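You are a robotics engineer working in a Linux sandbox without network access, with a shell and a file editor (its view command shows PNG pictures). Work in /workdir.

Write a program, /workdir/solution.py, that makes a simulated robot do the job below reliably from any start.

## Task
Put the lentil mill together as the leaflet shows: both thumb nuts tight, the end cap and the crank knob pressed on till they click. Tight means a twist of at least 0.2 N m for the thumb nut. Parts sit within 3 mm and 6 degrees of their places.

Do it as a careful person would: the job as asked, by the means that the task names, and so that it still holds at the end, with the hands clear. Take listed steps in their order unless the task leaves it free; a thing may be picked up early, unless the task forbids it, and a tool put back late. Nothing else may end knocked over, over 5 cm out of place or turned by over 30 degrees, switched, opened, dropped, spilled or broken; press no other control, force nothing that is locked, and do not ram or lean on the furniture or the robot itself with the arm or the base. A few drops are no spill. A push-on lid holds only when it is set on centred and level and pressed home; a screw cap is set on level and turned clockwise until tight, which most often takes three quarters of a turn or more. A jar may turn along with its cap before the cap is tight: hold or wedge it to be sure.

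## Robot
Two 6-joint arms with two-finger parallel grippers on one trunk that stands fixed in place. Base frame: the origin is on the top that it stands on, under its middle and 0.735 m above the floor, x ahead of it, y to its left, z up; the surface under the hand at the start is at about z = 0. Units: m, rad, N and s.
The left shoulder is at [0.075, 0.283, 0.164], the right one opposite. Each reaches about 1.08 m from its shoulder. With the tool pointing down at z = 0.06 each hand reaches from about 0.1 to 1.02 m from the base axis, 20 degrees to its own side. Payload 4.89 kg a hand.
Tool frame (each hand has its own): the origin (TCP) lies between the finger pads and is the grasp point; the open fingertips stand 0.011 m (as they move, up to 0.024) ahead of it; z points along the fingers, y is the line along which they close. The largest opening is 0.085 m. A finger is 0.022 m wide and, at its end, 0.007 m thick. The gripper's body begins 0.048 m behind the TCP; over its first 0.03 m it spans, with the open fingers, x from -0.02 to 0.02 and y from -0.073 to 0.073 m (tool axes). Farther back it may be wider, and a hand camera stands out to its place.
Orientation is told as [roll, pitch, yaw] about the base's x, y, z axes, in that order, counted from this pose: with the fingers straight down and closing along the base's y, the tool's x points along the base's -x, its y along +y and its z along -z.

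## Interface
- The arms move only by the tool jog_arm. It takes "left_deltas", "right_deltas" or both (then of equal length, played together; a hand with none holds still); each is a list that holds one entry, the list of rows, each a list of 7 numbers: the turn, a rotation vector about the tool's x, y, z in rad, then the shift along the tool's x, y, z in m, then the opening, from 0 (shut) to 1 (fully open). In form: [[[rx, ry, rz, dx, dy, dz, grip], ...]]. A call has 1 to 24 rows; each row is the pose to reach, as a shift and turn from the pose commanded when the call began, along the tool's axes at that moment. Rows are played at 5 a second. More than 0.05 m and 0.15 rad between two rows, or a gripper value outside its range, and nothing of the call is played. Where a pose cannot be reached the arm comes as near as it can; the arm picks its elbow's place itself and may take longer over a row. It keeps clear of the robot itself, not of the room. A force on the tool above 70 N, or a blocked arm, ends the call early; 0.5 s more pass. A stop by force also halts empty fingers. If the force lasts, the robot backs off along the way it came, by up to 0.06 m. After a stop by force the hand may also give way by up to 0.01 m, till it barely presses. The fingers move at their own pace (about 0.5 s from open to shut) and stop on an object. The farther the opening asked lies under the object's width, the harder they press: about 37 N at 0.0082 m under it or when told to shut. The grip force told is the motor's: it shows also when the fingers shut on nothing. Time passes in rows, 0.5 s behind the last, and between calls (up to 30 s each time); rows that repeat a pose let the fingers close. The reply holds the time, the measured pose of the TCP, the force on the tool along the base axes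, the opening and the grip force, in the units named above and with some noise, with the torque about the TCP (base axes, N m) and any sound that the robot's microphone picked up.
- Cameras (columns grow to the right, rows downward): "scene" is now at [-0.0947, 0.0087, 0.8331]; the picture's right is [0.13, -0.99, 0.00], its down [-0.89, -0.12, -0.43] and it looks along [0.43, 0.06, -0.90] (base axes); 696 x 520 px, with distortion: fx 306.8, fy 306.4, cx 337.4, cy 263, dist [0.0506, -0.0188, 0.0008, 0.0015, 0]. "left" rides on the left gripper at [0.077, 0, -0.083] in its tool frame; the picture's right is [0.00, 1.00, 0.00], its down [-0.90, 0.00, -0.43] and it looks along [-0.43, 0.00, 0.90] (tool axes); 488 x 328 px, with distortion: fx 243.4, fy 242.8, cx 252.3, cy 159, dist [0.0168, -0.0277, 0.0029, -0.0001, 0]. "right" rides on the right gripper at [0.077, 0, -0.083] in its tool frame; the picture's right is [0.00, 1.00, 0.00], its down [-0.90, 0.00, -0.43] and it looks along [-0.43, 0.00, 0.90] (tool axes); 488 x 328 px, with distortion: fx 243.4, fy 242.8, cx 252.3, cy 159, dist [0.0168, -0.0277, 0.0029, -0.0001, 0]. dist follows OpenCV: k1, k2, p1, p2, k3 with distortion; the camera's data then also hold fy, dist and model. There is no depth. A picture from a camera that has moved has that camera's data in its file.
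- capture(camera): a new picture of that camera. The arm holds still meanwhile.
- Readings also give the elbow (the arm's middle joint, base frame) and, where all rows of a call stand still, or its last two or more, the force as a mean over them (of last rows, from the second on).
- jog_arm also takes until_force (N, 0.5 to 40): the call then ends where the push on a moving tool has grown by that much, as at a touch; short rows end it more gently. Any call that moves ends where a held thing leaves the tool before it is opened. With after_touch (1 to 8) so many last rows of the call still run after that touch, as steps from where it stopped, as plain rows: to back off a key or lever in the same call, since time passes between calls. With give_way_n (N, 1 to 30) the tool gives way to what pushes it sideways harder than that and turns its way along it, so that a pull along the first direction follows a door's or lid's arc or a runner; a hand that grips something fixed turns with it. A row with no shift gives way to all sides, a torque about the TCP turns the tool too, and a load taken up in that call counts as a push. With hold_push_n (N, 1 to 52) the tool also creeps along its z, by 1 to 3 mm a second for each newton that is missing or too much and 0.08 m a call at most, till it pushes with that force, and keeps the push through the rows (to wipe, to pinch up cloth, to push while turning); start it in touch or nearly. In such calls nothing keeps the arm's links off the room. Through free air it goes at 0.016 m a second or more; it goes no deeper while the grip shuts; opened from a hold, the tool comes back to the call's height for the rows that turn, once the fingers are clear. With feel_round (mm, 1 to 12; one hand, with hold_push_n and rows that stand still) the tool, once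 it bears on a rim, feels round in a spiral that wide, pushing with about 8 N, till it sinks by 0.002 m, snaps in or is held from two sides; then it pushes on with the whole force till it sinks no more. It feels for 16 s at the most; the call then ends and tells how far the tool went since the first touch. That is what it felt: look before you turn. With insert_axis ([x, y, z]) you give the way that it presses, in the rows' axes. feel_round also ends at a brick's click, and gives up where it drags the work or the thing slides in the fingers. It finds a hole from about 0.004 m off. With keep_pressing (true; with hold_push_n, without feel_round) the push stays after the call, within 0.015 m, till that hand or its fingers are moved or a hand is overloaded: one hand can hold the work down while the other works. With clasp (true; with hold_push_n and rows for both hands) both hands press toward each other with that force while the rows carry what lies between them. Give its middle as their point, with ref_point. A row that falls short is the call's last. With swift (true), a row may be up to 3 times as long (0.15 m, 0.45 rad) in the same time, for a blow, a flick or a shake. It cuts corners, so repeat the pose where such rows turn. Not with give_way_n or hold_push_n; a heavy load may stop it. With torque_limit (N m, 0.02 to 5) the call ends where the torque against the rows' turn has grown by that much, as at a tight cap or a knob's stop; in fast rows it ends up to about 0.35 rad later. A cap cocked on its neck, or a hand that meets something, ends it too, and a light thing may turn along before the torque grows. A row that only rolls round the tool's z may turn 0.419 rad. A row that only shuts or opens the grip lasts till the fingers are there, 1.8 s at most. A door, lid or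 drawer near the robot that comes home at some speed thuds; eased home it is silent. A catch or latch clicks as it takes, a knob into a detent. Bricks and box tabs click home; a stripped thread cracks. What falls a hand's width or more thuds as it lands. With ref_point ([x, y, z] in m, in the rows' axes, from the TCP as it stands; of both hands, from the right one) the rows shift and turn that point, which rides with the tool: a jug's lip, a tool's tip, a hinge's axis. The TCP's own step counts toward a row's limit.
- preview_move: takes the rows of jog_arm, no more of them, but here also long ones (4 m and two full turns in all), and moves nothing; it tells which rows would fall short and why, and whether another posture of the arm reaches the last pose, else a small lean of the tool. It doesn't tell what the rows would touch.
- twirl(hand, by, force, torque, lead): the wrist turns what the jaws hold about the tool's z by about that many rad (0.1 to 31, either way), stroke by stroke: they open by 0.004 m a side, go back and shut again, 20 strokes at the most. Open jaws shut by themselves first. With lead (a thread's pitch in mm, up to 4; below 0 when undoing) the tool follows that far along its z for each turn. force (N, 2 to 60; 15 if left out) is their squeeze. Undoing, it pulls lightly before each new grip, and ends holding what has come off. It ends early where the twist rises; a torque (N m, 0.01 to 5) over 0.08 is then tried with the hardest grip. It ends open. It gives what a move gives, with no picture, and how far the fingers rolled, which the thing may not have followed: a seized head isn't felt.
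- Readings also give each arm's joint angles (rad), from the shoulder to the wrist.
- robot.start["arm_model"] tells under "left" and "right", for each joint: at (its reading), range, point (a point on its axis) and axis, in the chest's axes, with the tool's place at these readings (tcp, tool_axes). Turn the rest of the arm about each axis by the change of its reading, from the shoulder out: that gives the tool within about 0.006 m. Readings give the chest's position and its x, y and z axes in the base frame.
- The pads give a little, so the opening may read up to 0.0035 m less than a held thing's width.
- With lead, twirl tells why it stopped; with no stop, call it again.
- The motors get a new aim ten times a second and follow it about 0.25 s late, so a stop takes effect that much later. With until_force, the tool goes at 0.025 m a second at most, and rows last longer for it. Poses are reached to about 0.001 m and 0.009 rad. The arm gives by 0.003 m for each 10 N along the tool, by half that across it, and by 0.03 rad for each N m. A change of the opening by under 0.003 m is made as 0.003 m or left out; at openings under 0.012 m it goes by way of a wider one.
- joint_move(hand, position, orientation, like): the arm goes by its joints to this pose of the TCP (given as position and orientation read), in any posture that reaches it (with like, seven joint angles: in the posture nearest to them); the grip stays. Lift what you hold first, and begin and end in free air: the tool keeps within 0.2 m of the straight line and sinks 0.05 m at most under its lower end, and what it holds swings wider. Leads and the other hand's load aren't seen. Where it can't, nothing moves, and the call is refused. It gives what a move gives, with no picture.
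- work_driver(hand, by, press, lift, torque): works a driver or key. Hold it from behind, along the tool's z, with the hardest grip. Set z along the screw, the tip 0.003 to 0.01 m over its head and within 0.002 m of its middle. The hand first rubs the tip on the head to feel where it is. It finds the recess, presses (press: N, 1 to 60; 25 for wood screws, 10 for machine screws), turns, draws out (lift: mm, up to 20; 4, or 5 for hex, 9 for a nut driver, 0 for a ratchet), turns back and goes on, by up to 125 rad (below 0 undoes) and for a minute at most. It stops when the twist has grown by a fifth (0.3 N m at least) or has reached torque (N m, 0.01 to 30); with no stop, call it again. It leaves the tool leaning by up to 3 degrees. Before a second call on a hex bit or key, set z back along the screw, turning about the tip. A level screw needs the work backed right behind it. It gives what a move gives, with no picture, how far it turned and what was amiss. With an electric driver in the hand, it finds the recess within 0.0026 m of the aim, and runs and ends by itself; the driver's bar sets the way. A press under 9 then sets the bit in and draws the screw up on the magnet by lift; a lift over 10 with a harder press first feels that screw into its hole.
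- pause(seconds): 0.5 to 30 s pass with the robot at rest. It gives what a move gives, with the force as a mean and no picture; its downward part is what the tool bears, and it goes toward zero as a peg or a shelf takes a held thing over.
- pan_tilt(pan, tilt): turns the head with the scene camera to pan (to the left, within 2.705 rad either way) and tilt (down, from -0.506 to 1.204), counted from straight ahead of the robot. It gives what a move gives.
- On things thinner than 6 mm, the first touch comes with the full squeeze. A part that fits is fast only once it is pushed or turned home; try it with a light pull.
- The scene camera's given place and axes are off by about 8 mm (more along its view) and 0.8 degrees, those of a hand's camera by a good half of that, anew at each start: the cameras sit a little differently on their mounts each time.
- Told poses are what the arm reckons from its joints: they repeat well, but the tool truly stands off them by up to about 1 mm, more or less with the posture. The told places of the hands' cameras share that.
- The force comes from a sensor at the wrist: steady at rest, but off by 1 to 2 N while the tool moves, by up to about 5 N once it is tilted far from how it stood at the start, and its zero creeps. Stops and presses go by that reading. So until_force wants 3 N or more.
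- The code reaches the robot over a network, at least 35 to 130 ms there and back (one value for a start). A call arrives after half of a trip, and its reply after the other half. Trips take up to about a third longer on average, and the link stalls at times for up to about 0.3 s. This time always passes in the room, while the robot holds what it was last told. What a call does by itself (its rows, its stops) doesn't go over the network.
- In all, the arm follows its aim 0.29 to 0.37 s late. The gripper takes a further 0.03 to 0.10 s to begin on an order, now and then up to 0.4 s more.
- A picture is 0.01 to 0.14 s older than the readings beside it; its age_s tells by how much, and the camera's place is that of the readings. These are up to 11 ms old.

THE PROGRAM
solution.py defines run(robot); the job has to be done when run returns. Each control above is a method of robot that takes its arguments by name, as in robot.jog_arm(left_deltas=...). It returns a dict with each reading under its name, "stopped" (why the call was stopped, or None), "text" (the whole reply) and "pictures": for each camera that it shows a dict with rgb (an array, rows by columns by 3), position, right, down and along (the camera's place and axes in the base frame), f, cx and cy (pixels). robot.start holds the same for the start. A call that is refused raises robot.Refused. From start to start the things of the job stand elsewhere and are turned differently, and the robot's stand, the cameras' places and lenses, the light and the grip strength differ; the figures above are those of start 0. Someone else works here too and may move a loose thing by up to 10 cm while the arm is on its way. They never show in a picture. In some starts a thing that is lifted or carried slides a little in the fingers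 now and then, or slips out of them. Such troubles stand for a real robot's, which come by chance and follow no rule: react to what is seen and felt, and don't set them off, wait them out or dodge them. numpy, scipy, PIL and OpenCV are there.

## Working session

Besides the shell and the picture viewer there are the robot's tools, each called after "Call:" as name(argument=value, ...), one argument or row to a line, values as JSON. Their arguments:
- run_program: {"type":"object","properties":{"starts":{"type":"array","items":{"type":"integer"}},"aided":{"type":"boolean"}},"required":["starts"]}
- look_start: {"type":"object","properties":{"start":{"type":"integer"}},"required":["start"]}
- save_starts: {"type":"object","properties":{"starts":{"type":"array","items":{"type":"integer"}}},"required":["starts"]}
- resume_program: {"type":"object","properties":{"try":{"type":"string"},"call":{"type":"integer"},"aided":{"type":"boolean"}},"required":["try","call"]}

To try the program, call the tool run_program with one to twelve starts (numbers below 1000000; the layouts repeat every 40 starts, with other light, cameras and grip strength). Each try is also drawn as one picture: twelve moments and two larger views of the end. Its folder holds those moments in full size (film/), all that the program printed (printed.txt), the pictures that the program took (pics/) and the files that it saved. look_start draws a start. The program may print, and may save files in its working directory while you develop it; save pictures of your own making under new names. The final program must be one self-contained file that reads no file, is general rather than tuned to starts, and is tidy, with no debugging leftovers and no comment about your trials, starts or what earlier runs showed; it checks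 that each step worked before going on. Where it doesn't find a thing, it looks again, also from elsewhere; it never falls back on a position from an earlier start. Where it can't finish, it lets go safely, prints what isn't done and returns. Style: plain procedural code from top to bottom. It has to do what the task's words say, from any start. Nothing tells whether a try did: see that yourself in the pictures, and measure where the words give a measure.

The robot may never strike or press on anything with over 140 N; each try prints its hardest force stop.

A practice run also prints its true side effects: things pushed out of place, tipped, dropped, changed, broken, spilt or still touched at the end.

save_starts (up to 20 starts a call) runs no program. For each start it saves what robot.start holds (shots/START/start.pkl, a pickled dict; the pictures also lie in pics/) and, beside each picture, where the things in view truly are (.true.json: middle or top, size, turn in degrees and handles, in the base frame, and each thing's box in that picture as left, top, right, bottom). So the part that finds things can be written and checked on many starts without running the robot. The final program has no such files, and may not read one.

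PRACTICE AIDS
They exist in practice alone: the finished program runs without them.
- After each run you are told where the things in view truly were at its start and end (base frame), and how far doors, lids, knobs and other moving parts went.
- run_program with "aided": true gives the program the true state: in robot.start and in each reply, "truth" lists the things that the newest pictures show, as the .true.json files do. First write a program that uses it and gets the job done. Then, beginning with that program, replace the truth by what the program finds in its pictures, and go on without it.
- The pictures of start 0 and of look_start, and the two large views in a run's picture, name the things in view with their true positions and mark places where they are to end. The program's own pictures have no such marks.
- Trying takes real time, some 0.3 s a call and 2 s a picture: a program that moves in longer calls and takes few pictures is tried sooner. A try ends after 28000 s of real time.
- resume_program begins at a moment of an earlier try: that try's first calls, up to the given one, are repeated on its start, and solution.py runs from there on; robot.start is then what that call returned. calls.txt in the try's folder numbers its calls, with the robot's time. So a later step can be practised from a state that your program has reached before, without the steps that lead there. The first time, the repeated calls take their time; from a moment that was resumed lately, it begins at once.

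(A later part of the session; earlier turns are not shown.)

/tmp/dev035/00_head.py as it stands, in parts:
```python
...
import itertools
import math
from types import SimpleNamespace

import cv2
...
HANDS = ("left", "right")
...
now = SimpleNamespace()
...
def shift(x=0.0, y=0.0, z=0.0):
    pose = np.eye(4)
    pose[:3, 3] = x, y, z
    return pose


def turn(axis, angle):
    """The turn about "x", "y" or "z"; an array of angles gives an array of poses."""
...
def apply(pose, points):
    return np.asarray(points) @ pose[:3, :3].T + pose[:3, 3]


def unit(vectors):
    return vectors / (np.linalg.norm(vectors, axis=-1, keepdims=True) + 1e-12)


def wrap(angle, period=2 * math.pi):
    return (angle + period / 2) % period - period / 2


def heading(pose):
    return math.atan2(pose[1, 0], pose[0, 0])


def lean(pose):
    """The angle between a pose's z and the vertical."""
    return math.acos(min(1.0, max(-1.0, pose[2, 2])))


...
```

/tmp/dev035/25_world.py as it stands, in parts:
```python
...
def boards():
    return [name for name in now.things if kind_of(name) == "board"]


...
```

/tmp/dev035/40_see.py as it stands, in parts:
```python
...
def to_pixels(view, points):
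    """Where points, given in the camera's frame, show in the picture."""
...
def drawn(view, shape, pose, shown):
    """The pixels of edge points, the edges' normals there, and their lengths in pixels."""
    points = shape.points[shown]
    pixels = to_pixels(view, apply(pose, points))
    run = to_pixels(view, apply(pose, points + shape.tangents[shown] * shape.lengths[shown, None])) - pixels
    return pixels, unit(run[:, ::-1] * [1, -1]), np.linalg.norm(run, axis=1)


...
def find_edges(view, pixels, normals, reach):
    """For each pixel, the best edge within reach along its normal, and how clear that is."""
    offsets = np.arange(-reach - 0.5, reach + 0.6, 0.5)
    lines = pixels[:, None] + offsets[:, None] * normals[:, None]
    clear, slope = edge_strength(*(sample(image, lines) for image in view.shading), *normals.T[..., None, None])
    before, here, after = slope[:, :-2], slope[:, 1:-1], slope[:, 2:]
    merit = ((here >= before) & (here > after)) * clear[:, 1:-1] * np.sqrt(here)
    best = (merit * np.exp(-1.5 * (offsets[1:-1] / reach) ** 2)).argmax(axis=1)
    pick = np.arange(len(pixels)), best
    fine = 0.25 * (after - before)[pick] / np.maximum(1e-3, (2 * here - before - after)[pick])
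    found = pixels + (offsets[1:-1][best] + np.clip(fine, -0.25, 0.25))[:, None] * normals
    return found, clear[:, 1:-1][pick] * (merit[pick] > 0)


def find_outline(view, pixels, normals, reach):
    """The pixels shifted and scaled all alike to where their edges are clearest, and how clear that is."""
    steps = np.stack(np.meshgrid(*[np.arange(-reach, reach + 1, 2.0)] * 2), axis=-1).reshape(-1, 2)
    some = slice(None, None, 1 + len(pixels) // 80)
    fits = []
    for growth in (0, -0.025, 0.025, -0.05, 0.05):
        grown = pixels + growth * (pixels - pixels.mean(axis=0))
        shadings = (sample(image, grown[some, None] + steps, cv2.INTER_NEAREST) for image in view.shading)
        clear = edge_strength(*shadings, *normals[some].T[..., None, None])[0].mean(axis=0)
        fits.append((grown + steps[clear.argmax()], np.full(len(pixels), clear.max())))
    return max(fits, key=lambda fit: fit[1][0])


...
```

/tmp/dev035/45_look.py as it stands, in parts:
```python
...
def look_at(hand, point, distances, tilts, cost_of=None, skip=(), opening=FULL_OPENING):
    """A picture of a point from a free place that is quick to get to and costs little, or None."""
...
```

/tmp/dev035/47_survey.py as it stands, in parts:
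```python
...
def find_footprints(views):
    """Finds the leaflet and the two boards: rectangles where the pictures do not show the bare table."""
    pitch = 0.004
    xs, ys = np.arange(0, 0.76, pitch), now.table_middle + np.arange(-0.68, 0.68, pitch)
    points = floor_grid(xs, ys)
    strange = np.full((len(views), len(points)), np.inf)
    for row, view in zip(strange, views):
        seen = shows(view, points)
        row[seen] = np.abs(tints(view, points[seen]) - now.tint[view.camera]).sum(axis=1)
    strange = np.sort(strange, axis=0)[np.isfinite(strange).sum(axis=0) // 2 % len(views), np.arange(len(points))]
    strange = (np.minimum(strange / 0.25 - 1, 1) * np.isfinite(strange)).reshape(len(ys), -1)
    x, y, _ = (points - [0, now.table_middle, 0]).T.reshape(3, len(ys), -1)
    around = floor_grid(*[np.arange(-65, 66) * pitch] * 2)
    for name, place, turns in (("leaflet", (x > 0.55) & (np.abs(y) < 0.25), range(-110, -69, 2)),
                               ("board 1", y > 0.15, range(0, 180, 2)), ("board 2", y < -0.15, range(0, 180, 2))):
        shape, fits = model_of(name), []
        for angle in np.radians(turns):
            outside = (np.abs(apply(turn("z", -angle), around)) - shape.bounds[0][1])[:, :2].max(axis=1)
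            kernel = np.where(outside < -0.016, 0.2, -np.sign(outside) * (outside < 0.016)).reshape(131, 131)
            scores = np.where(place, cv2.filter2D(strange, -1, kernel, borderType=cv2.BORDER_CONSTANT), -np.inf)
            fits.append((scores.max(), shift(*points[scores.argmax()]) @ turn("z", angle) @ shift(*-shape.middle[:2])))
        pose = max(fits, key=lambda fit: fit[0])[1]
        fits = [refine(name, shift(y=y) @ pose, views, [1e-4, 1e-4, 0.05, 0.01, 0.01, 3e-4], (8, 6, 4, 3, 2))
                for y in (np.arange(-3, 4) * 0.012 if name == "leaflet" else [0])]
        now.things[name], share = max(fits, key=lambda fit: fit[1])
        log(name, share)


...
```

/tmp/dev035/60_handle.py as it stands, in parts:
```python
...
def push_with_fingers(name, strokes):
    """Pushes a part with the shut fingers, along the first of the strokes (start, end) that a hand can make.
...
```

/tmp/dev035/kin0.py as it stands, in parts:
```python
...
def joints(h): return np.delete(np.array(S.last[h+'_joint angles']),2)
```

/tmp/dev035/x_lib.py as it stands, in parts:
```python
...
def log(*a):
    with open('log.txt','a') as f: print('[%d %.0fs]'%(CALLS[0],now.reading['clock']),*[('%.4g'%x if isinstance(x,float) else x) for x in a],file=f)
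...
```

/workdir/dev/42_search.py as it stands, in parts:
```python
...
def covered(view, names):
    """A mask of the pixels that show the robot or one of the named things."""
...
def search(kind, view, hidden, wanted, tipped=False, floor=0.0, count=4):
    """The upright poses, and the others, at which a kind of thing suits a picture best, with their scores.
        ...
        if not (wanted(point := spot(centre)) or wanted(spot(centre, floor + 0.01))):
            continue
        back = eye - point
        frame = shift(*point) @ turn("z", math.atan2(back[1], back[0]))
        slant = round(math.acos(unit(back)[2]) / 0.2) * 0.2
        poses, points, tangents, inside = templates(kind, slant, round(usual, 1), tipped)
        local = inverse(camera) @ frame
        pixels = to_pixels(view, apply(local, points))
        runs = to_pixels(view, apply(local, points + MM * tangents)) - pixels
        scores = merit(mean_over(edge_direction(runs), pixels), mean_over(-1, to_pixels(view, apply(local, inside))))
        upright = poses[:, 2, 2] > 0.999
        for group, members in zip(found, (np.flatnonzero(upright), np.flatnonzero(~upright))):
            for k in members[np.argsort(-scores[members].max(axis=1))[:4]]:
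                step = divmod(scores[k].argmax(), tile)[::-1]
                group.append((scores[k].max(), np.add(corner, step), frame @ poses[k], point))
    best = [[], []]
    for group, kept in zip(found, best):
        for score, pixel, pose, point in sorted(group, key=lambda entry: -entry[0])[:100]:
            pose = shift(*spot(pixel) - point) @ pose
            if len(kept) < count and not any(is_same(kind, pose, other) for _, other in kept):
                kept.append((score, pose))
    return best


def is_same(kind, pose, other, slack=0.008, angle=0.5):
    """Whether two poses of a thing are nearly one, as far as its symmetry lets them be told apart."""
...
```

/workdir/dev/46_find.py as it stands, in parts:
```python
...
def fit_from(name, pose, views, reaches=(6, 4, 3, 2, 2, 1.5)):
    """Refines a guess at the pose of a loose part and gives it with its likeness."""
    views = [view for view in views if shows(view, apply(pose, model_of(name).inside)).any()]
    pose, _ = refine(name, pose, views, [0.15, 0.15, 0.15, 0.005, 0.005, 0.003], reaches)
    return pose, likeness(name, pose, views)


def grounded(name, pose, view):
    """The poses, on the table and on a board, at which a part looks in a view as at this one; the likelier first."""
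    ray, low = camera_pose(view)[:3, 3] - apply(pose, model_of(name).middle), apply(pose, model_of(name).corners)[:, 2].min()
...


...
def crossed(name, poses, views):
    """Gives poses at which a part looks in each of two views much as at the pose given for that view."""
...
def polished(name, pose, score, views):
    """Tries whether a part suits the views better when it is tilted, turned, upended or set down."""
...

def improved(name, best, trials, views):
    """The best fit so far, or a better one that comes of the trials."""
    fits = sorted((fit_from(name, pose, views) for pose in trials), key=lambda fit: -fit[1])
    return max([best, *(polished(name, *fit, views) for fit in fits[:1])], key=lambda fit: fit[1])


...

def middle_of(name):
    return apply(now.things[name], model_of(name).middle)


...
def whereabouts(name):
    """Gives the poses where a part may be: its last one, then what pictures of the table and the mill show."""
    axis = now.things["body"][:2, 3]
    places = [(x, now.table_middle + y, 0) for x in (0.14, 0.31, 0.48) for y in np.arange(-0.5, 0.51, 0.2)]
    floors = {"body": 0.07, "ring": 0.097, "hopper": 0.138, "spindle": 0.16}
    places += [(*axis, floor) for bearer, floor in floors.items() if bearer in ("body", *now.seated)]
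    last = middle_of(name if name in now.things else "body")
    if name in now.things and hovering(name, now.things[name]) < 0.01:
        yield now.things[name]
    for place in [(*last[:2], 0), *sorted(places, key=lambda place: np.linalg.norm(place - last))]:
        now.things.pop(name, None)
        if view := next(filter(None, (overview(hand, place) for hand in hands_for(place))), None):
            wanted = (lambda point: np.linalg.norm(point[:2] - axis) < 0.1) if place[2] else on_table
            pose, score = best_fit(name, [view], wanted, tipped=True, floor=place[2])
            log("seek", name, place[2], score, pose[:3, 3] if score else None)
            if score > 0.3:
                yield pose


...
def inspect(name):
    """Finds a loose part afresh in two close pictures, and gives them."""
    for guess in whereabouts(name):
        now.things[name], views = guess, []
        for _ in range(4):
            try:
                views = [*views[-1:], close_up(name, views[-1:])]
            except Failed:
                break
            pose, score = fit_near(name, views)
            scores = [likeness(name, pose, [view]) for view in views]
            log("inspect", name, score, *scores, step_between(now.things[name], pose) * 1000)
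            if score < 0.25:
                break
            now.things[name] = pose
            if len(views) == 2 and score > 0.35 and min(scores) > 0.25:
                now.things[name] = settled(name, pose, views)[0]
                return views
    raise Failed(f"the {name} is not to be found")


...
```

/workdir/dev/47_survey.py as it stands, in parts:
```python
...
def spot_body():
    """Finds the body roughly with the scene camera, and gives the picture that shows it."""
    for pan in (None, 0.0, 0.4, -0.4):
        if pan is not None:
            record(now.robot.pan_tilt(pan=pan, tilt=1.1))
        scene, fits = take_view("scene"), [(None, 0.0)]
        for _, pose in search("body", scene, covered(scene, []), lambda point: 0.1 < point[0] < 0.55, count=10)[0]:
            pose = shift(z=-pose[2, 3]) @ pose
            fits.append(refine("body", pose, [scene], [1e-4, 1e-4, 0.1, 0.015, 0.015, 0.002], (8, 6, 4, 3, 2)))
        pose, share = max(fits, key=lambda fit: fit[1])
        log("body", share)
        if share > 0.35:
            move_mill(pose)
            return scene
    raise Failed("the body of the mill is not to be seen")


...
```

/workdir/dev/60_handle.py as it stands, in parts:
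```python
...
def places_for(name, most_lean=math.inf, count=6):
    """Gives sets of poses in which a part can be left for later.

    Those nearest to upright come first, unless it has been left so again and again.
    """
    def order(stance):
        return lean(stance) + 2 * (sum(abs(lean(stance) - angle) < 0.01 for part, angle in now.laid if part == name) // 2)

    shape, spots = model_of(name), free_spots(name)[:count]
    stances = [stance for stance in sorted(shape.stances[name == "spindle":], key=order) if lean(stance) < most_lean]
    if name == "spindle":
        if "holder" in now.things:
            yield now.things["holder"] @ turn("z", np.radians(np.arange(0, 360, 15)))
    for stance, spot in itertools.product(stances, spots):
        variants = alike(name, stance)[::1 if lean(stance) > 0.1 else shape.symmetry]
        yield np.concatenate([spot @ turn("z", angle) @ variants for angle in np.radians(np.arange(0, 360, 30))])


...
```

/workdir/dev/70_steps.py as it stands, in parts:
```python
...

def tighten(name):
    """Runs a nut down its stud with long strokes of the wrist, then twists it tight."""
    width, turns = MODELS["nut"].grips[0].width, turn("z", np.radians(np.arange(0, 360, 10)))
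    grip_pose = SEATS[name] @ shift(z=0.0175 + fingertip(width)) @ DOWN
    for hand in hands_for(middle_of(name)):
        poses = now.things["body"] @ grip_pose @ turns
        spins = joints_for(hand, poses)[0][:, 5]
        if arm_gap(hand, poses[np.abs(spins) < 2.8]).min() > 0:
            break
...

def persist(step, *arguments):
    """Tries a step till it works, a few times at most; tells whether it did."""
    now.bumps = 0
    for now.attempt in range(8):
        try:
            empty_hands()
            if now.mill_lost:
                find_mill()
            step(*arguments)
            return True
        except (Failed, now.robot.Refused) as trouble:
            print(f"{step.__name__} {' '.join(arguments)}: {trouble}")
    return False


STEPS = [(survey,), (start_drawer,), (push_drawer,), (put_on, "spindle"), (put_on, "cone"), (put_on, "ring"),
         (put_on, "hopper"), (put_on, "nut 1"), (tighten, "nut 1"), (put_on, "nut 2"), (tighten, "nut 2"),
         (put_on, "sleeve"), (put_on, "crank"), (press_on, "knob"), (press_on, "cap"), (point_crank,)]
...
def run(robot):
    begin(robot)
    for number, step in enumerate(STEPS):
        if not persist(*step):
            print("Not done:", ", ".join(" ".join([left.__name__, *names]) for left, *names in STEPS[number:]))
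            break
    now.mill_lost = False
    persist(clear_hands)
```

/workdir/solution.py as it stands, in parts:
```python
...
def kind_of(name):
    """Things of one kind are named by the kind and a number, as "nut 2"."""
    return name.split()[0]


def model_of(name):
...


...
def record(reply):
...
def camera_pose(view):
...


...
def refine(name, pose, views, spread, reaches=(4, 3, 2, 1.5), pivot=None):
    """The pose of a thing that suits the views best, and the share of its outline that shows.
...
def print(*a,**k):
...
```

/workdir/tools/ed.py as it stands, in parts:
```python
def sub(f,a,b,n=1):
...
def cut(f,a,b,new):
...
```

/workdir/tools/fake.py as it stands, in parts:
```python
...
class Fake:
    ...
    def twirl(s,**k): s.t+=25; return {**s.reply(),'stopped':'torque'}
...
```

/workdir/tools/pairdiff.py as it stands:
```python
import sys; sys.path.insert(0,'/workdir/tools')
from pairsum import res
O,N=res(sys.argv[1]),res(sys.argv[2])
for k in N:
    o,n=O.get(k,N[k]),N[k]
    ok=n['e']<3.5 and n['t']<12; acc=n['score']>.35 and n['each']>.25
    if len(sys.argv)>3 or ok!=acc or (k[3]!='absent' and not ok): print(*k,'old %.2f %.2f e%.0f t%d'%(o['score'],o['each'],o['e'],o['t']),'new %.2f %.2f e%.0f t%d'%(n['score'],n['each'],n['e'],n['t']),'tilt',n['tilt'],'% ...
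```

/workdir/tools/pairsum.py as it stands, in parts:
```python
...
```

```bash
cd /workdir; python3 - <<'E'
exec(open('/workdir/tools/ed.py').read())
sub('46_find.py','''            if score > 0.3:
                yield pose''','''            if score > 0.25:
                yield pose''')
sub('46_find.py','''            if score < 0.25:
                break''','''            if score < (0.2 if len(views) == 1 else 0.25):
                break''')
E
rm -rf /tmp/devA; cp -r dev /tmp/devA
(tools/two.sh tools/pairs.py new3 "tilted dropped absent" "drawer knob nut crank cap ring hopper sleeve" /tmp/devA > /tmp/o1.txt; tools/two.sh tools/resurvey.py 033 035 > /tmp/o2.txt; echo done > /tmp/o3.txt) > /dev/null 2>&1 &
cat dev/20_arm.py; cat tools/plan.py | head -30
```

```text
# ---------------------------------------------------------------------------------------------
# The arms: kinematics and clearance. The left arm is the mirror image of the right one.
# ---------------------------------------------------------------------------------------------

SHOULDER = np.array([0.06, -0.42, 0.164])
UPPER_ARM, FOREARM, WRIST, SIDE_STEP, HAND_LENGTH = 0.425, 0.392, 0.1, 0.134, 0.242
JOINT_LOW = np.array([-2.0, -1.5, 0.35, -1.0, 0.25, -2.95])
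JOINT_HIGH = np.array([2.0, 1.8, 2.84, 4.6, 2.85, 2.95])
PARKED = np.array([[0.3, -0.15, 0.8, 0.85, 2.15, 0.0], [0.2, 0.0, 0.6, 0.8, 2.15, 0.0]])
MIRROR = np.diag([1.0, -1.0, 1.0, 1.0])
FULL_OPENING = 0.085


def mirrored(hand, poses):
    return MIRROR @ poses @ MIRROR if hand == "left" else poses


def link_frames(hand, joints):
    """The frames of turret, upper arm, forearm, wrist and tool for rows of joint angles."""
    turret = shift(*SHOULDER) @ turn("z", joints[:, 0])
    upper = turret @ turn("y", joints[:, 1])
    fore = upper @ shift(z=UPPER_ARM) @ turn("y", joints[:, 2])
    wrist = fore @ shift(0, SIDE_STEP, FOREARM) @ turn("y", -joints[:, 3])
    tool = (wrist @ shift(x=WRIST) @ turn("x", math.pi / 2 - joints[:, 4]) @ DOWN
            @ turn("z", joints[:, 5]) @ shift(z=HAND_LENGTH))
    return [mirrored(hand, frame) for frame in (turret, upper, fore, wrist, tool)]


def joints_for(hand, poses):
    """Joint angles (elbow up, wrist unflipped) for tool poses, and which of them are in range."""
    poses = mirrored(hand, poses)
    centre = poses[:, :3, 3] - HAND_LENGTH * poses[:, :3, 2] - SHOULDER
    radius = np.maximum(np.hypot(centre[:, 0], centre[:, 1]), 1e-6)
    pan = np.arctan2(centre[:, 1], centre[:, 0]) - np.arcsin(np.minimum(1, SIDE_STEP / radius))
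    local = turn("z", -pan) @ poses @ DOWN
    pitch = np.arctan2(local[:, 0, 2], local[:, 2, 2])
    sway = np.arcsin(np.clip(-local[:, 1, 2], -1, 1))
    spin = -np.arctan2(local[:, 1, 0], local[:, 1, 1])
    out = np.sqrt(np.maximum(radius ** 2 - SIDE_STEP ** 2, 0)) - WRIST * np.cos(pitch)
    up = centre[:, 2] + WRIST * np.sin(pitch)
    bend = (out ** 2 + up ** 2 - UPPER_ARM ** 2 - FOREARM ** 2) / (2 * UPPER_ARM * FOREARM)
    elbow = np.arccos(np.clip(bend, -1, 1))
    lift = np.arctan2(out, up) - np.arctan2(FOREARM * np.sin(elbow), UPPER_ARM + FOREARM * np.cos(elbow))
    joints = np.stack([pan, lift, elbow, lift + elbow - pitch, math.pi / 2 - sway, spin], axis=1)
    fits = (radius > SIDE_STEP + 0.02) & np.all((joints > JOINT_LOW) & (joints < JOINT_HIGH), axis=1)
    return joints, fits


def beads(start, end, radius, count):
    """A row of spheres (x, y, z, radius), given in mm."""
    return np.c_[np.linspace(start, end, count), np.full(count, radius)] * MM


# Spheres round the turret, the upper arm, the forearm, the wrist and the last joint.
LINK_SPHERES = [
    np.vstack([beads((0, 0, -140), (0, 0, -140), 78, 1), beads((0, 0, -90), (0, 0, 25), 66, 4),
               beads((0, 60, 0), (0, 150, 0), 86, 3)]),
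    np.vstack([beads((0, 138, 70), (0, 138, 360), 58, 7), beads((0, 155, 425), (0, 0, 425), 68, 4)]),
    np.vstack([beads((0, 7, 70), (0, 7, 340), 46, 8), beads((0, -20, 392), (0, 60, 392), 46, 3)]),
    beads((-25, 0, 0), (50, 0, 0), 46, 3),
    beads((0, 0, -265), (0, 0, -165), 45, 4),
]
MAST_SPHERES = np.vstack([beads((0, 0, 30), (0, 0, 30), 58, 1), beads((65, 0, 95), (-70, 0, 95), 42, 4),
                          beads((5, 0, 130), (-110, 0, 800), 34, 20), beads((-110, 0, 830), (-110, 0, 830), 90, 1)])


def fingertip(opening):
    """How far the fingertips stand ahead of the tool's origin at this opening."""
    swing = 0.0377 - (FULL_OPENING - opening) / 2
    return math.sqrt(0.0572 ** 2 - swing ** 2) - 0.0325


@functools.lru_cache(maxsize=64)
def hand_spheres(opening):
    """Spheres round the gripper and its camera, in the tool's frame."""
    pad, tip = opening / 2 / MM, fingertip(opening) / MM
    shut = 1 - opening / FULL_OPENING
    finger = [beads((x, pad + 3.5, tip - 3.5), (x, pad + 3.5, tip - 31), 3.6, 5) for x in (-7.5, 0, 7.5)]
    finger += [beads((-11, pad + y, tip), (11, pad + y, tip), 0, 2) for y in (0, 7)]
    finger += [beads((x, pad + 8, tip - 12), (x, pad + 8, tip - 36), 6.5, 3) for x in (-5, 5)]
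    finger += [beads((x, pad + 10, tip - 50), (x, 16, -64), 11, 4) for x in (-8, 8)]
    finger += [beads((0, pad + 22, tip - 52), (0, 58 - 6 * shut, -82 + 20 * shut), 12, 4)]
    finger = np.vstack(finger)
    body = [beads((0, -18, -68), (0, 18, -68), 21, 3), beads((0, -24, -92), (0, 24, -92), 22, 2),
            beads((0, 0, -128), (0, 0, -128), 42, 1), beads((24, -12, -110), (24, 12, -110), 16, 2),
            beads((-42, -8, -100), (-42, 8, -100), 22, 2), beads((80, -9, -98), (80, 9, -98), 19, 2),
            beads((45, 0, -118), (62, 0, -108), 11, 2)]
    return np.vstack([finger, finger * [1, -1, 1, 1], *body])


def placed(frames, spheres):
    """The spheres as they lie for each of the frames."""
    centres = spheres[:, :3] @ frames[:, :3, :3].transpose(0, 2, 1) + frames[:, None, :3, 3]
    return np.concatenate([centres, np.broadcast_to(spheres[:, 3:], centres.shape[:2] + (1,))], axis=2)


def arm_spheres(hand, joints):
    side = [1, -1 if hand == "left" else 1, 1, 1]
    return [placed(frame, spheres * side) for frame, spheres in zip(link_frames(hand, joints), LINK_SPHERES)]


def sphere_gap(first, second):
    """The least gap between two sets of spheres, for each row of the first."""
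    a, b = first[..., :3], second[..., :3]
    square = (a * a).sum(-1)[:, :, None] + (b * b).sum(-1)[:, None, :] - 2 * a @ b.transpose(0, 2, 1)
    return (np.sqrt(np.maximum(square, 0)) - first[:, :, None, 3] - second[:, None, :, 3]).min(axis=(1, 2))


def robot_gap(hand, joints, poses):
    """How far the arm stays from itself, from the mast and from the other arm."""
    turret, upper, fore, wrist, last = arm_spheres(hand, joints)
    gripper = placed(poses, hand_spheres(FULL_OPENING)[COARSE_HAND])
    far_end = np.concatenate([wrist, last, gripper], axis=1)
    other = other_hand(hand)
    others = [*arm_spheres(other, joint_angles(other)[None]),
              placed(tool_pose(other)[None], hand_spheres(FULL_OPENING)[COARSE_HAND])]
    moving = np.concatenate([upper, fore, far_end], axis=1)
    return np.min([sphere_gap(far_end, np.concatenate([turret, upper], axis=1)) - 0.019,
                   sphere_gap(gripper, fore) - 0.018,
                   sphere_gap(moving, MAST_SPHERES[None]),
                   sphere_gap(moving, np.concatenate(others, axis=1)) - 0.02], axis=0)


COARSE_HAND = hand_spheres(FULL_OPENING)[:, 3] > 0.005


# whole job with a kinematic robot and perfect perception
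exec(open('/workdir/tools/fake.py').read())
from truth import layout
def world(n):
    T=layout(n)
    for run in glob.glob(f'/workdir/runs/0*_start{n}'):
        if run[14:17] in('009','010','024','025'):
            S=shots(run[14:]) if os.path.exists(run+'/shots.pks') else pickle.load(open(run+'/shots.pkl','rb')) if os.path.exists(run+'/shots.pkl') else []
            T+=[t for s in S[:15] for t in s.get('truth') or [] if 'size' in t]
    W={}; rng=np.random.default_rng(n); U=[]
    for t in sorted(T,key=lambda t:('board' not in t['name'],-t['centre'][1])):
        if any(u['name']==t['name'] and np.linalg.norm(np.subtract(u['centre'],t['centre']))<0.02 for u in U): continue
        U.append(t); k=NAMES[t['name']]; name=k if k not in('nut','board') else k+(' 2' if k+' 1' in W else ' 1'); c=np.array(t['centre']); yaw=np.radians(t['yaw']); d=rng.uniform(0,6.28)
        if k=='board': c[2]=0.005
        if 3<t['tilt']<60:
            e=[(np.abs(apply(inverse(W[b]),c))[:2]-[.135,.15],W[b]) for b in W if 'board' in b]
            if e:
                o,B=min(e,key=lambda e:abs(e[0].max())); a=o.argmax(); v=B[:3,a]*np.sign(apply(inverse(B),c)[a]); d=math.atan2(v[1],v[0])
        W[name]=shift(*c)@turn('z',d)@turn('y',np.radians(t['tilt']))@turn('z',yaw-d)@shift(*-MODELS[k].middle)
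    if 'spindle' not in W and 'board 1' in W: W['spindle']=W['board 1']@shift(.08,0,.01)
    W['holder']=shift(*W['spindle'][:2,3],0.01)
    return W
if os.path.exists('/workdir/tools/worlds.pkl'): WORLDS=pickle.load(open('/workdir/tools/worlds.pkl','rb'))
else: WORLDS={n:world(n) for n in range(40)}; pickle.dump(WORLDS,open('/workdir/tools/worlds.pkl','wb'))
def take_view(c): L['pics']+=1; return SimpleNamespace(told=tool_pose(c)@CAMERA,camera=c)
def best_fit(name,*a,**k):
    P=now.things[name]
    if min(abs(lean(P)-lean(r)) for r in model_of(name).rests)>0.3 and name in L['moved']: P=nearest_rest(name,P) if name=='hopper' else shift(*P[:2,3])@turn('z',heading(P)); P=min((shift(z=f-apply(P,model_of(name).corners)[:,2].min())@P for f in(0,.01)),key=lambda q:abs(hovering(name,q)))
    low=apply(P,model_of(name).corners)[:,2].min()
    return shift(z=0.0034 if name in L['moved'] and (low<-0.002 or 0.005<low<0.008) else 0)@P,0.7
```

```bash
cd /workdir; cat runs/0*/log.txt | grep '<twirl>' | sed 's/^[^<]*//; s/[0-9.]*$//' | sort | uniq -c; grep -l CRASH runs/03*/log.txt; cat runs/03*/log.txt | grep -A14 CRASH | grep -E 'Error' | sort | uniq -c; cat runs/03[2-5]*/log.txt | grep '!!' | sed 's/^[^!]*//' | cut -c1-110 | sed -E 's/row [0-9]+//; s/(left|right)//g; s/^!! [a-z_]+ [a-z0-9 ]*: //' | sort | uniq -c | sort -rn | head -40; cat dev/[0-9]*.py | awk 'length>120 && !/^ *log\(/' | cut -c1-150
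```

```text
      2 <twirl> it turns too hard, or the strokes slip, at about 0.28 N m None 
      1 <twirl> it turns too hard, or the strokes slip, at about 0.29 N m None 
    109 <twirl> the twist at the wrist rose to the torque asked for None 
     64 the  arm stopped: a held thing  the tool (injected)
     13 the  arm stopped: stopped in  ( hand): the held thing  the tool; the comma
      7 the cone does not go in
      7 the  arm stopped: stopped in  ( hand): the held thing  the tool; the comman
      6 there is no way to take hold of the cone
      6 the fingers did not get their hold
      6 the drawer is no longer where it was
      6 the  arm stopped: stopped in  ( hand): the held thing  the tool; the comm
      6 the  arm stopped: stopped in  ( hand): the arm was blocked (hand on something 
      6 the  arm stopped: stopped in  ( hand): the arm was blocked (hand on something
      6 neither camera can get a view
      4 there is no clear way for the  arm
      4 the  arm stopped: stopped in  ( hand): the held thing  the tool; the commande
      3 there is no way to take hold of the spindle
      3 the  arm stopped: stopped in  ( hand): the held thing  the tool; the com
      2 there is no way to take hold of the drawer
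      2 the fingers did not get their hold on the spindle
      2 the crank is no longer where it was
      2 the  arm fell short
      2 !! Not done: put_on spindle, put_on cone, put_on ring, put_on hopper, put_on nut 1, tighten nut 1, put_on nut 
      2 !! Not done: put_on cone, put_on ring, put_on hopper, put_on nut 1, tighten nut 1, put_on nut 2, tighten nut 2
      1 the spindle is not to be found
      1 the mill is no longer where it was
      1 the knob does not sit in its place
      1 the fingers did not get their hold on the drawer
      1 the drawer is not to be seen in the fingers
      1 the drawer has slid too far in the fingers
      1 the crank is not to be found
      1 the cone is not to be found
      1 the cone is no longer where it was
      1 the arm has no room to fit the ring
      1 the  arm stopped: stopped in  ( hand): the held thing  the tool; the command
      1 !! Not done: press_on knob, press_on cap, point_crank
    low, high = (spheres[..., :3] - spheres[..., 3:]).min(axis=(0, 1)), (spheres[..., :3] + spheres[..., 3:]).max(axis=(0, 1))
    return np.array(poses), np.array(points), np.array(tangents), np.array([apply(pose, shape.inside) for pose in poses])
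    return look_at(hand, point, [0.32, 0.35, 0.42], [0, 0.3, 0.6], lambda ways, joints: abs(joints[:, 5]) - 40 * ways[:, 2],
    ray, low = camera_pose(view)[:3, 3] - apply(pose, model_of(name).middle), apply(pose, model_of(name).corners)[:, 2].min()
                          for view, entries in zip(views, group) for score, pose in entries), key=lambda entry: -entry[0])
    rivals = [fit for fit in fits if fit[1] > 0.2 and not any(is_same(kind, fit[0], pose) for pose in (fits[0][0], best[0]))]
        singles = [[fit_from(name, pose, [view])[0] for _, pose in sorted(sum(groups, []), key=lambda entry: -entry[0])[:3]]
        trials = [about @ turn("z", 2.4 * k) @ turn("y", math.acos(1 - k / 50)) @ shift(*-model_of(name).middle) for k in range(101)]
        for seeing in filter(None, [sides["left" if name in ("drawer", "spindle", "cone", "ring") else "right"], views]):
            on_pad = on_pad[(np.abs(on_pad[:, 0]) < 0.0095) & (on_pad[:, 2] < tip - 0.0005) & (on_pad[:, 2] > tip - 0.03)]
        return lean(stance) + 2 * (sum(abs(lean(stance) - angle) < 0.01 for part, angle in now.laid if part == name) // 2)
    pose, share = refine("body", now.things["body"], views, [1e-4, 1e-4, 0.03, 0.01, 0.01, 0.002], (20, 10, 6, 4, 3, 2, 1.5))
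            if share > 0.32 + 50 * np.linalg.norm(miss[3:]) and np.abs(miss[3:]).max() < 0.003 and math.hypot(*miss[:2]) < 0.1:
    made = push_with_fingers("drawer", [[body @ shift(y=y) @ pusher for y in (start, home + 0.004)] for pusher in pushers])
        tight = any("torque" in (record(now.robot.twirl(hand=hand, by=20, force=15, torque=0.3, lead=1.0))["stopped"] or "")
        missed=[], dropped=set(), trail={}, laid=[], tint=dict.fromkeys((*HANDS, "scene"), (0, 0)), table_middle=0.0, surveyed=False, mill_lost=False)
```

```bash
cd /workdir; grep -E '!!' runs/03[45]*/log.txt | grep -v 'left the tool' | grep -v '035_start4[127]' | sed 's/runs.//; s/.log.txt//' | cut -c1-190; grep -E 'late|shoved' runs/03[45]*/log.txt | grep -v plate | grep -v '035_start47'| sed 's/runs.//; s/.log.txt//' | cut -c1-190 | head -20; cat /tmp/o1.txt /tmp/o2.txt /tmp/o3.txt
```

```text
034_start0:[90 236s] !! start_drawer : the drawer is no longer where it was
034_start15:[387 959s] !! put_on sleeve: there is no clear way for the right arm
034_start15:[395 979s] !! put_on sleeve: there is no clear way for the right arm
034_start36:[66 176s] !! start_drawer : the mill is no longer where it was
034_start36:[106 256s] !! start_drawer : the drawer has slid too far in the fingers
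034_start36:[142 332s] !! start_drawer : the drawer is not to be seen in the fingers
034_start36:[424 1042s] !! put_on nut 2: there is no clear way for the left arm
034_start37:[327 853s] !! put_on crank: the crank is no longer where it was
034_start39:[74 189s] !! start_drawer : the drawer is no longer where it was
034_start4:[258 659s] !! put_on cone: there is no way to take hold of the cone
034_start4:[370 940s] !! put_on cone: there is no way to take hold of the cone
034_start4:[480 1240s] !! put_on cone: there is no way to take hold of the cone
034_start4:[580 1492s] !! put_on cone: there is no way to take hold of the cone
034_start4:[681 1735s] !! put_on cone: there is no way to take hold of the cone
034_start4:[789 2044s] !! put_on cone: there is no way to take hold of the cone
034_start4:[789 2044s] !! Not done: put_on cone, put_on ring, put_on hopper, put_on nut 1, tighten nut 1, put_on nut 2, tighten nut 2, put_on sleeve, put_on crank, press_on knob, press_on ca
034_start9:[53 146s] !! start_drawer : the drawer is no longer where it was
035_start45:[110 285s] !! start_drawer : the fingers did not get their hold on the drawer
035_start48:[55 149s] !! start_drawer : the drawer is no longer where it was
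035_start59:[177 424s] !! put_on ring: the arm has no room to fit the ring
035_start70:[92 223s] !! start_drawer : the drawer is no longer where it was
035_start45:[168 441s] shoved drawer [ 38.23 -33.8    0.08]cat: /tmp/o2.txt: No such file or directory
cat: /tmp/o3.txt: No such file or directory
```

```bash
cd /workdir; cat > /tmp/e.py <<'E'
exec(open('/workdir/tools/ed.py').read())
sub('25_world.py','''    low, high = (spheres[..., :3] - spheres[..., 3:]).min(axis=(0, 1)), (spheres[..., :3] + spheres[..., 3:]).max(axis=(0, 1))
''','''    low = (spheres[..., :3] - spheres[..., 3:]).min(axis=(0, 1))
    high = (spheres[..., :3] + spheres[..., 3:]).max(axis=(0, 1))
''')
sub('42_search.py','''    return np.array(poses), np.array(points), np.array(tangents), np.array([apply(pose, shape.inside) for pose in poses])''',
'''    return tuple(map(np.array, (poses, points, tangents, [apply(pose, shape.inside) for pose in poses])))''')
sub('45_look.py','''    return look_at(hand, point, [0.32, 0.35, 0.42], [0, 0.3, 0.6], lambda ways, joints: abs(joints[:, 5]) - 40 * ways[:, 2],
                   skip=list(now.things), opening=0.0)''','''    return look_at(hand, point, [0.32, 0.35, 0.42], [0, 0.3, 0.6],
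                   lambda ways, joints: abs(joints[:, 5]) - 40 * ways[:, 2], skip=list(now.things), opening=0.0)''')
sub('46_find.py','''    ray, low = camera_pose(view)[:3, 3] - apply(pose, model_of(name).middle), apply(pose, model_of(name).corners)[:, 2].min()
''','''    ray = camera_pose(view)[:3, 3] - apply(pose, model_of(name).middle)
    low = apply(pose, model_of(name).corners)[:, 2].min()
''')
cut('46_find.py','def improved(','def middle_of(','''def ranked(fits):
    """Pairs of a pose and its score, the best first."""
    return sorted(fits, key=lambda fit: -fit[1])


def improved(name, best, trials, views):
    """The best fit so far, or a better one that comes of the trials."""
    fits = ranked(fit_from(name, pose, views) for pose in trials)
    return ranked([best, *(polished(name, *fit, views) for fit in fits[:1])])[0]


def best_fit(name, views, wanted, tipped=False, guesses=(), floor=0.0):
    """The pose at which a part suits the views best, and its likeness there.

    While the fit is poor it tries harder: a rival, what two views give together, and every tilt.
    """
    kind, shape = kind_of(name), model_of(name)
    bearers = {name, *boards(), *["holder"] * (name == "spindle"), *["body", *now.seated] * bool(floor)}
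    found = [search(kind, view, covered(view, set(now.things) - bearers), wanted, tipped, floor) for view in views]
    guesses = [*guesses, now.things["holder"]] if name == "spindle" and "holder" in now.things else list(guesses)
    for group in zip(*found):
        entries = ranked((pose if floor else grounded(name, pose, view)[0], score)
                         for view, entries in zip(views, group) for pose, score in entries)
        guesses += [pose for k, (pose, _) in enumerate(entries)
                    if not any(is_same(kind, pose, other, 0.004, 0.3) for other, _ in entries[:k])][:10]
    fits = ranked(fit_from(name, pose, views) for pose in guesses)
    best = polished(name, *fits[0], views) if fits else (None, 0.0)
    rivals = [(pose, score) for pose, score in fits
              if score > 0.2 and not any(is_same(kind, pose, other) for other in (fits[0][0], best[0]))]
    if rivals and best[1] < 0.55:
        best = ranked([best, polished(name, *rivals[0], views)])[0]
    if len(views) == 2 and 0 < best[1] < 0.5:
        singles = [[fit_from(name, pose, [view])[0] for pose, _ in ranked(upright + others)[:3]]
                   for view, (upright, others) in zip(views, found)]
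        trials = [pose for pair in itertools.product(*singles) for pose in crossed(name, pair, views)]
        best = improved(name, best, trials, views)
    if len(views) == 2 and 0.15 < best[1] < 0.45 and shape.radius < 0.04:
        tilts = turn("z", 2.4 * np.arange(100)) @ turn("y", np.arccos(np.linspace(1, -1, 100)))
        best = improved(name, best, shift(*apply(best[0], shape.middle)) @ tilts @ shift(*-shape.middle), views)
    return best


''')
sub('42_search.py','''            if len(kept) < count and not any(is_same(kind, pose, other) for _, other in kept):
                kept.append((score, pose))''','''            if len(kept) < count and not any(is_same(kind, pose, other) for other, _ in kept):
                kept.append((pose, score))''')
sub('47_survey.py','for _, pose in search("body"','for pose, _ in search("body"')
sub('47_survey.py','''        for seeing in filter(None, [sides["left" if name in ("drawer", "spindle", "cone", "ring") else "right"], views]):''',
'''        side = "left" if name in ("drawer", "spindle", "cone", "ring") else "right"
        for seeing in filter(None, [sides[side], views]):''')
sub('50_grasp.py','''            on_pad = on_pad[(np.abs(on_pad[:, 0]) < 0.0095) & (on_pad[:, 2] < tip - 0.0005) & (on_pad[:, 2] > tip - 0.03)]
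''','''            behind_tip = tip - on_pad[:, 2]
            on_pad = on_pad[(np.abs(on_pad[:, 0]) < 0.0095) & (behind_tip > 0.0005) & (behind_tip < 0.03)]
''')
sub('60_handle.py','''        return lean(stance) + 2 * (sum(abs(lean(stance) - angle) < 0.01 for part, angle in now.laid if part == name) // 2)
''','''        times = sum(part == name and abs(lean(stance) - angle) < 0.01 for part, angle in now.laid)
        return lean(stance) + 2 * (times // 2)
''')
sub('60_handle.py','''    if name == "spindle":
        if "holder" in now.things:
            yield now''','''    if name == "spindle" and "holder" in now.things:
        yield now''')
sub('70_steps.py','''    pose, share = refine("body", now.things["body"], views, [1e-4, 1e-4, 0.03, 0.01, 0.01, 0.002], (20, 10, 6, 4, 3, 2, 1.5))
''','''    pose, share = refine("body", now.things["body"], views, [1e-4, 1e-4, 0.03, 0.01, 0.01, 0.002],
                         (20, 10, 6, 4, 3, 2, 1.5))
''')
sub('70_steps.py','''            if share > 0.32 + 50 * np.linalg.norm(miss[3:]) and np.abs(miss[3:]).max() < 0.003 and math.hypot(*miss[:2]) < 0.1:
''','''            is_near = np.abs(miss[3:]).max() < 0.003 and math.hypot(*miss[:2]) < 0.1
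            if is_near and share > 0.32 + 50 * np.linalg.norm(miss[3:]):
''')
sub('70_steps.py','''    made = push_with_fingers("drawer", [[body @ shift(y=y) @ pusher for y in (start, home + 0.004)] for pusher in pushers])
''','''    strokes = [[body @ shift(y=y) @ pusher for y in (start, home + 0.004)] for pusher in pushers]
    made = push_with_fingers("drawer", strokes)
''')
sub('70_steps.py','''        tight = any("torque" in (record(now.robot.twirl(hand=hand, by=20, force=15, torque=0.3, lead=1.0))["stopped"] or "")
                    for _ in range(3))
''','''        tight = any(twist_tight(hand) for _ in range(3))
''')
sub('70_steps.py','''def tighten(name):''','''def twist_tight(hand):
    """Twirls the nut in the fingers; tells whether the twist rose well over the 0.2 N m that make it tight."""
    stopped = record(now.robot.twirl(hand=hand, by=20, force=15, torque=0.3, lead=1.0))["stopped"] or ""
    reached = re.search(r"([\\d.]+) N m", stopped)
    return "torque asked" in stopped or (reached is not None and float(reached[1]) > 0.25)


def tighten(name):''')
sub('00_head.py','import math\n','import math\nimport re\n')
sub('70_steps.py','''        missed=[], dropped=set(), trail={}, laid=[], tint=dict.fromkeys((*HANDS, "scene"), (0, 0)), table_middle=0.0, surveyed=False, mill_lost=False)''',
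'''        missed=[], dropped=set(), trail={}, laid=[], tint=dict.fromkeys((*HANDS, "scene"), (0, 0)),
        table_middle=0.0, surveyed=False, mill_lost=False)''')
sub('70_steps.py','''        except (Failed, now.robot.Refused) as trouble:
            print(f"{step.__name__} {' '.join(arguments)}: {trouble}")
''','''        except (Failed, now.robot.Refused, LookupError, ValueError, cv2.error) as trouble:
            print(f"{title(step, *arguments)}: {trouble}")
''')
sub('70_steps.py','''def persist(''','''def title(step, *names):
    return " ".join([step.__name__.replace("_", " "), *names])


def persist(''')
sub('70_steps.py','''", ".join(" ".join([left.__name__, *names]) for left, *names in STEPS[number:]))''','''", ".join(title(*left) for left in STEPS[number:]))''')
E
python3 /tmp/e.py; cat > tools/final.py <<'E'
# builds the final solution.py: dev/[0-9]*.py without the dev logging
import glob,re,py_compile
src=''.join(open(f).read() for f in sorted(glob.glob('/workdir/dev/[0-9]*.py')))
lines=[l for l in src.split('\n') if not re.match(r'\s*log\(',l) and not l.endswith('# DEV')]
out='\n'.join(lines).rstrip('\n')+'\n'
open('/workdir/solution.py','w').write(out); py_compile.compile('/workdir/solution.py',doraise=True)
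print(len(lines),'lines; long:',[l[:60] for l in lines if len(l)>120])
E
python3 tools/final.py; cat dev/12_rest.py; python3 -m pyflakes solution.py 2>&1 | head; cat /tmp/o1.txt /tmp/o2.txt /tmp/o3.txt
```

```text
2456 lines; long: []
def alike(name, pose):
    """All poses in which a part is as it is at this one."""
    shape = model_of(name)
    poses = pose @ turn("z", np.arange(shape.symmetry) * 2 * math.pi / shape.symmetry)
    if shape.reversible:
        poses = np.concatenate([poses, poses @ shift(z=2 * shape.middle[2]) @ turn("x", math.pi)])
    return poses


python3.13: No module named pyflakes
cat: /tmp/o2.txt: No such file or directory
cat: /tmp/o3.txt: No such file or directory
```

```bash
cd /workdir; cat > tools/lint.py <<'E'
import ast,builtins,collections
src=open('/workdir/solution.py').read(); T=ast.parse(src)
loads=collections.Counter(n.id for n in ast.walk(T) if isinstance(n,ast.Name) and isinstance(n.ctx,ast.Load))
attrs=collections.Counter(n.attr for n in ast.walk(T) if isinstance(n,ast.Attribute))
G=set(dir(builtins))
for n in T.body:
    names=[n.name] if isinstance(n,(ast.FunctionDef,ast.ClassDef)) else [a.asname or a.name for a in n.names] if isinstance(n,(ast.Import,ast.ImportFrom)) else [m.id for t in n.targets for m in ast.walk(t) if isinstance(m,ast.Name)] if isinstance(n,ast.Assign) else []
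    for x in names:
        if x in G: print('redefined',x)
        G.add(x)
        if not loads[x] and x!='run': print('unused global',x)
for f in T.body:
    if isinstance(f,ast.FunctionDef):
        st={n.id for n in ast.walk(f) if isinstance(n,ast.Name) and isinstance(n.ctx,ast.Store)}|{a.arg for n in ast.walk(f) if isinstance(n,ast.arguments) for a in n.args+n.kwonlyargs+[x for x in (n.vararg,n.kwarg) if x]}|{n.name for n in ast.walk(f) if isinstance(n,(ast.FunctionDef,ast.ExceptHandler)) and n is not f and n.name}
        ld={n.id for n in ast.walk(f) if isinstance(n,ast.Name) and isinstance(n.ctx,ast.Load)}
        for x in st-ld-{'_'}: print(f.name,'unused',x)
        for x in ld-st-G: print(f.name,'UNDEFINED',x)
        for x in (st&G)-set(dir(builtins)): print(f.name,'shadows',x)
for n in ast.walk(T):
    if isinstance(n,ast.Call) and getattr(n.func,'id','')=='SimpleNamespace':
        for k in n.keywords:
            if not attrs[k.arg]: print('unused field',k.arg)
E
python3 tools/lint.py; sleep 420; cat /tmp/o1.txt /tmp/o2.txt /tmp/o3.txt
```

```text
unused global wrap
level shadows outline
prism shadows outline
on_top shadows outline
underneath shadows outline
model shadows outline
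drawn shadows run
find_edges shadows pick
find_edges shadows merit
clue_maps shadows level
search shadows level
settled shadows level
find_footprints unused share
set_aside unused pose
watch shadows level
hover shadows level
cat: /tmp/o2.txt: No such file or directory
cat: /tmp/o3.txt: No such file or directory
```

```bash
cd /workdir; cat > /tmp/e.py <<'E'
import re
exec(open('/workdir/tools/ed.py').read())
cut('00_head.py','def wrap(','def heading(','')
for f in ('10_solid.py','11_models.py'):
    p='/workdir/dev/'+f; s=open(p).read()
    s=re.sub(r'\blevel\(','at_height(',s); s=re.sub(r'\boutline\b(?!s)','contour',s); open(p,'w').write(s)
sub('40_see.py','''    run = to_pixels(''','''    runs = to_pixels(''')
sub('40_see.py','unit(run[:, ::-1] * [1, -1]), np.linalg.norm(run, axis=1)','unit(runs[:, ::-1] * [1, -1]), np.linalg.norm(runs, axis=1)')
cut('40_see.py','    merit = ((here >= before)','def find_outline','''    worth = ((here >= before) & (here > after)) * clear[:, 1:-1] * np.sqrt(here)
    best = (worth * np.exp(-1.5 * (offsets[1:-1] / reach) ** 2)).argmax(axis=1)
    peak = np.arange(len(pixels)), best
    fine = 0.25 * (after - before)[peak] / np.maximum(1e-3, (2 * here - before - after)[peak])
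    found = pixels + (offsets[1:-1][best] + np.clip(fine, -0.25, 0.25))[:, None] * normals
    return found, clear[:, 1:-1][peak] * (worth[peak] > 0)


''')
sub('47_survey.py','''        now.things[name], share = max(fits, key=lambda fit: fit[1])
        log(name, share)
''','''        now.things[name] = ranked(fits)[0][0]
''')
E
python3 /tmp/e.py; python3 tools/final.py; python3 tools/lint.py; grep -n "wrap(" dev/x_*.py tools/*.py | head -3; sleep 240; cat /tmp/o1.txt /tmp/o2.txt /tmp/o3.txt
```

```text
2452 lines; long: []
set_aside unused pose
tools/cal.py:10:    return np.r_[(apply(now.things['body'],[0,-.02,0])-[*t['centre'][:2],0])*1000,wrap(math.degrees(heading(now.things['body']))-t['yaw'],360)]
tools/det.py:18:    return round(np.linalg.norm((t['centre']-c)[:2 if kind=='board' else 3])*1000),round(tl-t['tilt']),round(wrap(math.degrees(heading(P))-t['yaw'],360/MODELS[kind].symmetry)) if MODELS[kind].symmetry<ROUND and t['tilt']<30 else 0
tools/t8.py:19:            res.append((sh,sc,round(np.linalg.norm((t['centre']-c)[:2])*1000),round(wrap(math.degrees(heading(P))-t['yaw'],360/MODELS[kind].symmetry))))
cat: /tmp/o3.txt: No such file or directory
```

```bash
cd /workdir; python3 tools/pairsum.py new3; python3 tools/pairdiff.py new3 new3; sleep 300; cat /tmp/a.txt /tmp/b.txt
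```

```text
== new3 268 time 4.5
tilted 90 right+accepted 90 right+rejected 0 WRONG+accepted 0 wrong+rejected 0 mean 0.65 first 0.67
dropped 160 right+accepted 156 right+rejected 3 WRONG+accepted 0 wrong+rejected 1 mean 0.65 first 0.63
absent 18 right+accepted 0 right+rejected 0 WRONG+accepted 0 wrong+rejected 18 mean 0.18 first 0.23
034_start10 100 drawer dropped old 0.27 0.20 e1 t0 new 0.27 0.20 e1 t0 tilt 176 9s
035_start59 198 ring dropped old 0.41 0.07 e13 t0 new 0.41 0.07 e13 t0 tilt 0 15s
034_start10 98 drawer dropped old 0.39 0.18 e1 t0 new 0.39 0.18 e1 t0 tilt 176 10s
034_start10 102 drawer dropped old 0.30 0.26 e1 t0 new 0.30 0.26 e1 t0 tilt 176 10s
033_start12 56s -nut 2(0.31)
033_start17 48s
033_start23 69s knob(0.37 e0 t0)
033_start26 48s
033_start31 46s
033_start33 75s
033_start16 53s -nut 2(0.23)
033_start22 47s
033_start25 46s
033_start29 60s cone(0.35 e3 t3)
033_start32 49s knob(0.45 e11 t10)
033_start35 59s sleeve(0.41 e1 t7) knob(0.41 e0 t1)
035_start42 114s
```

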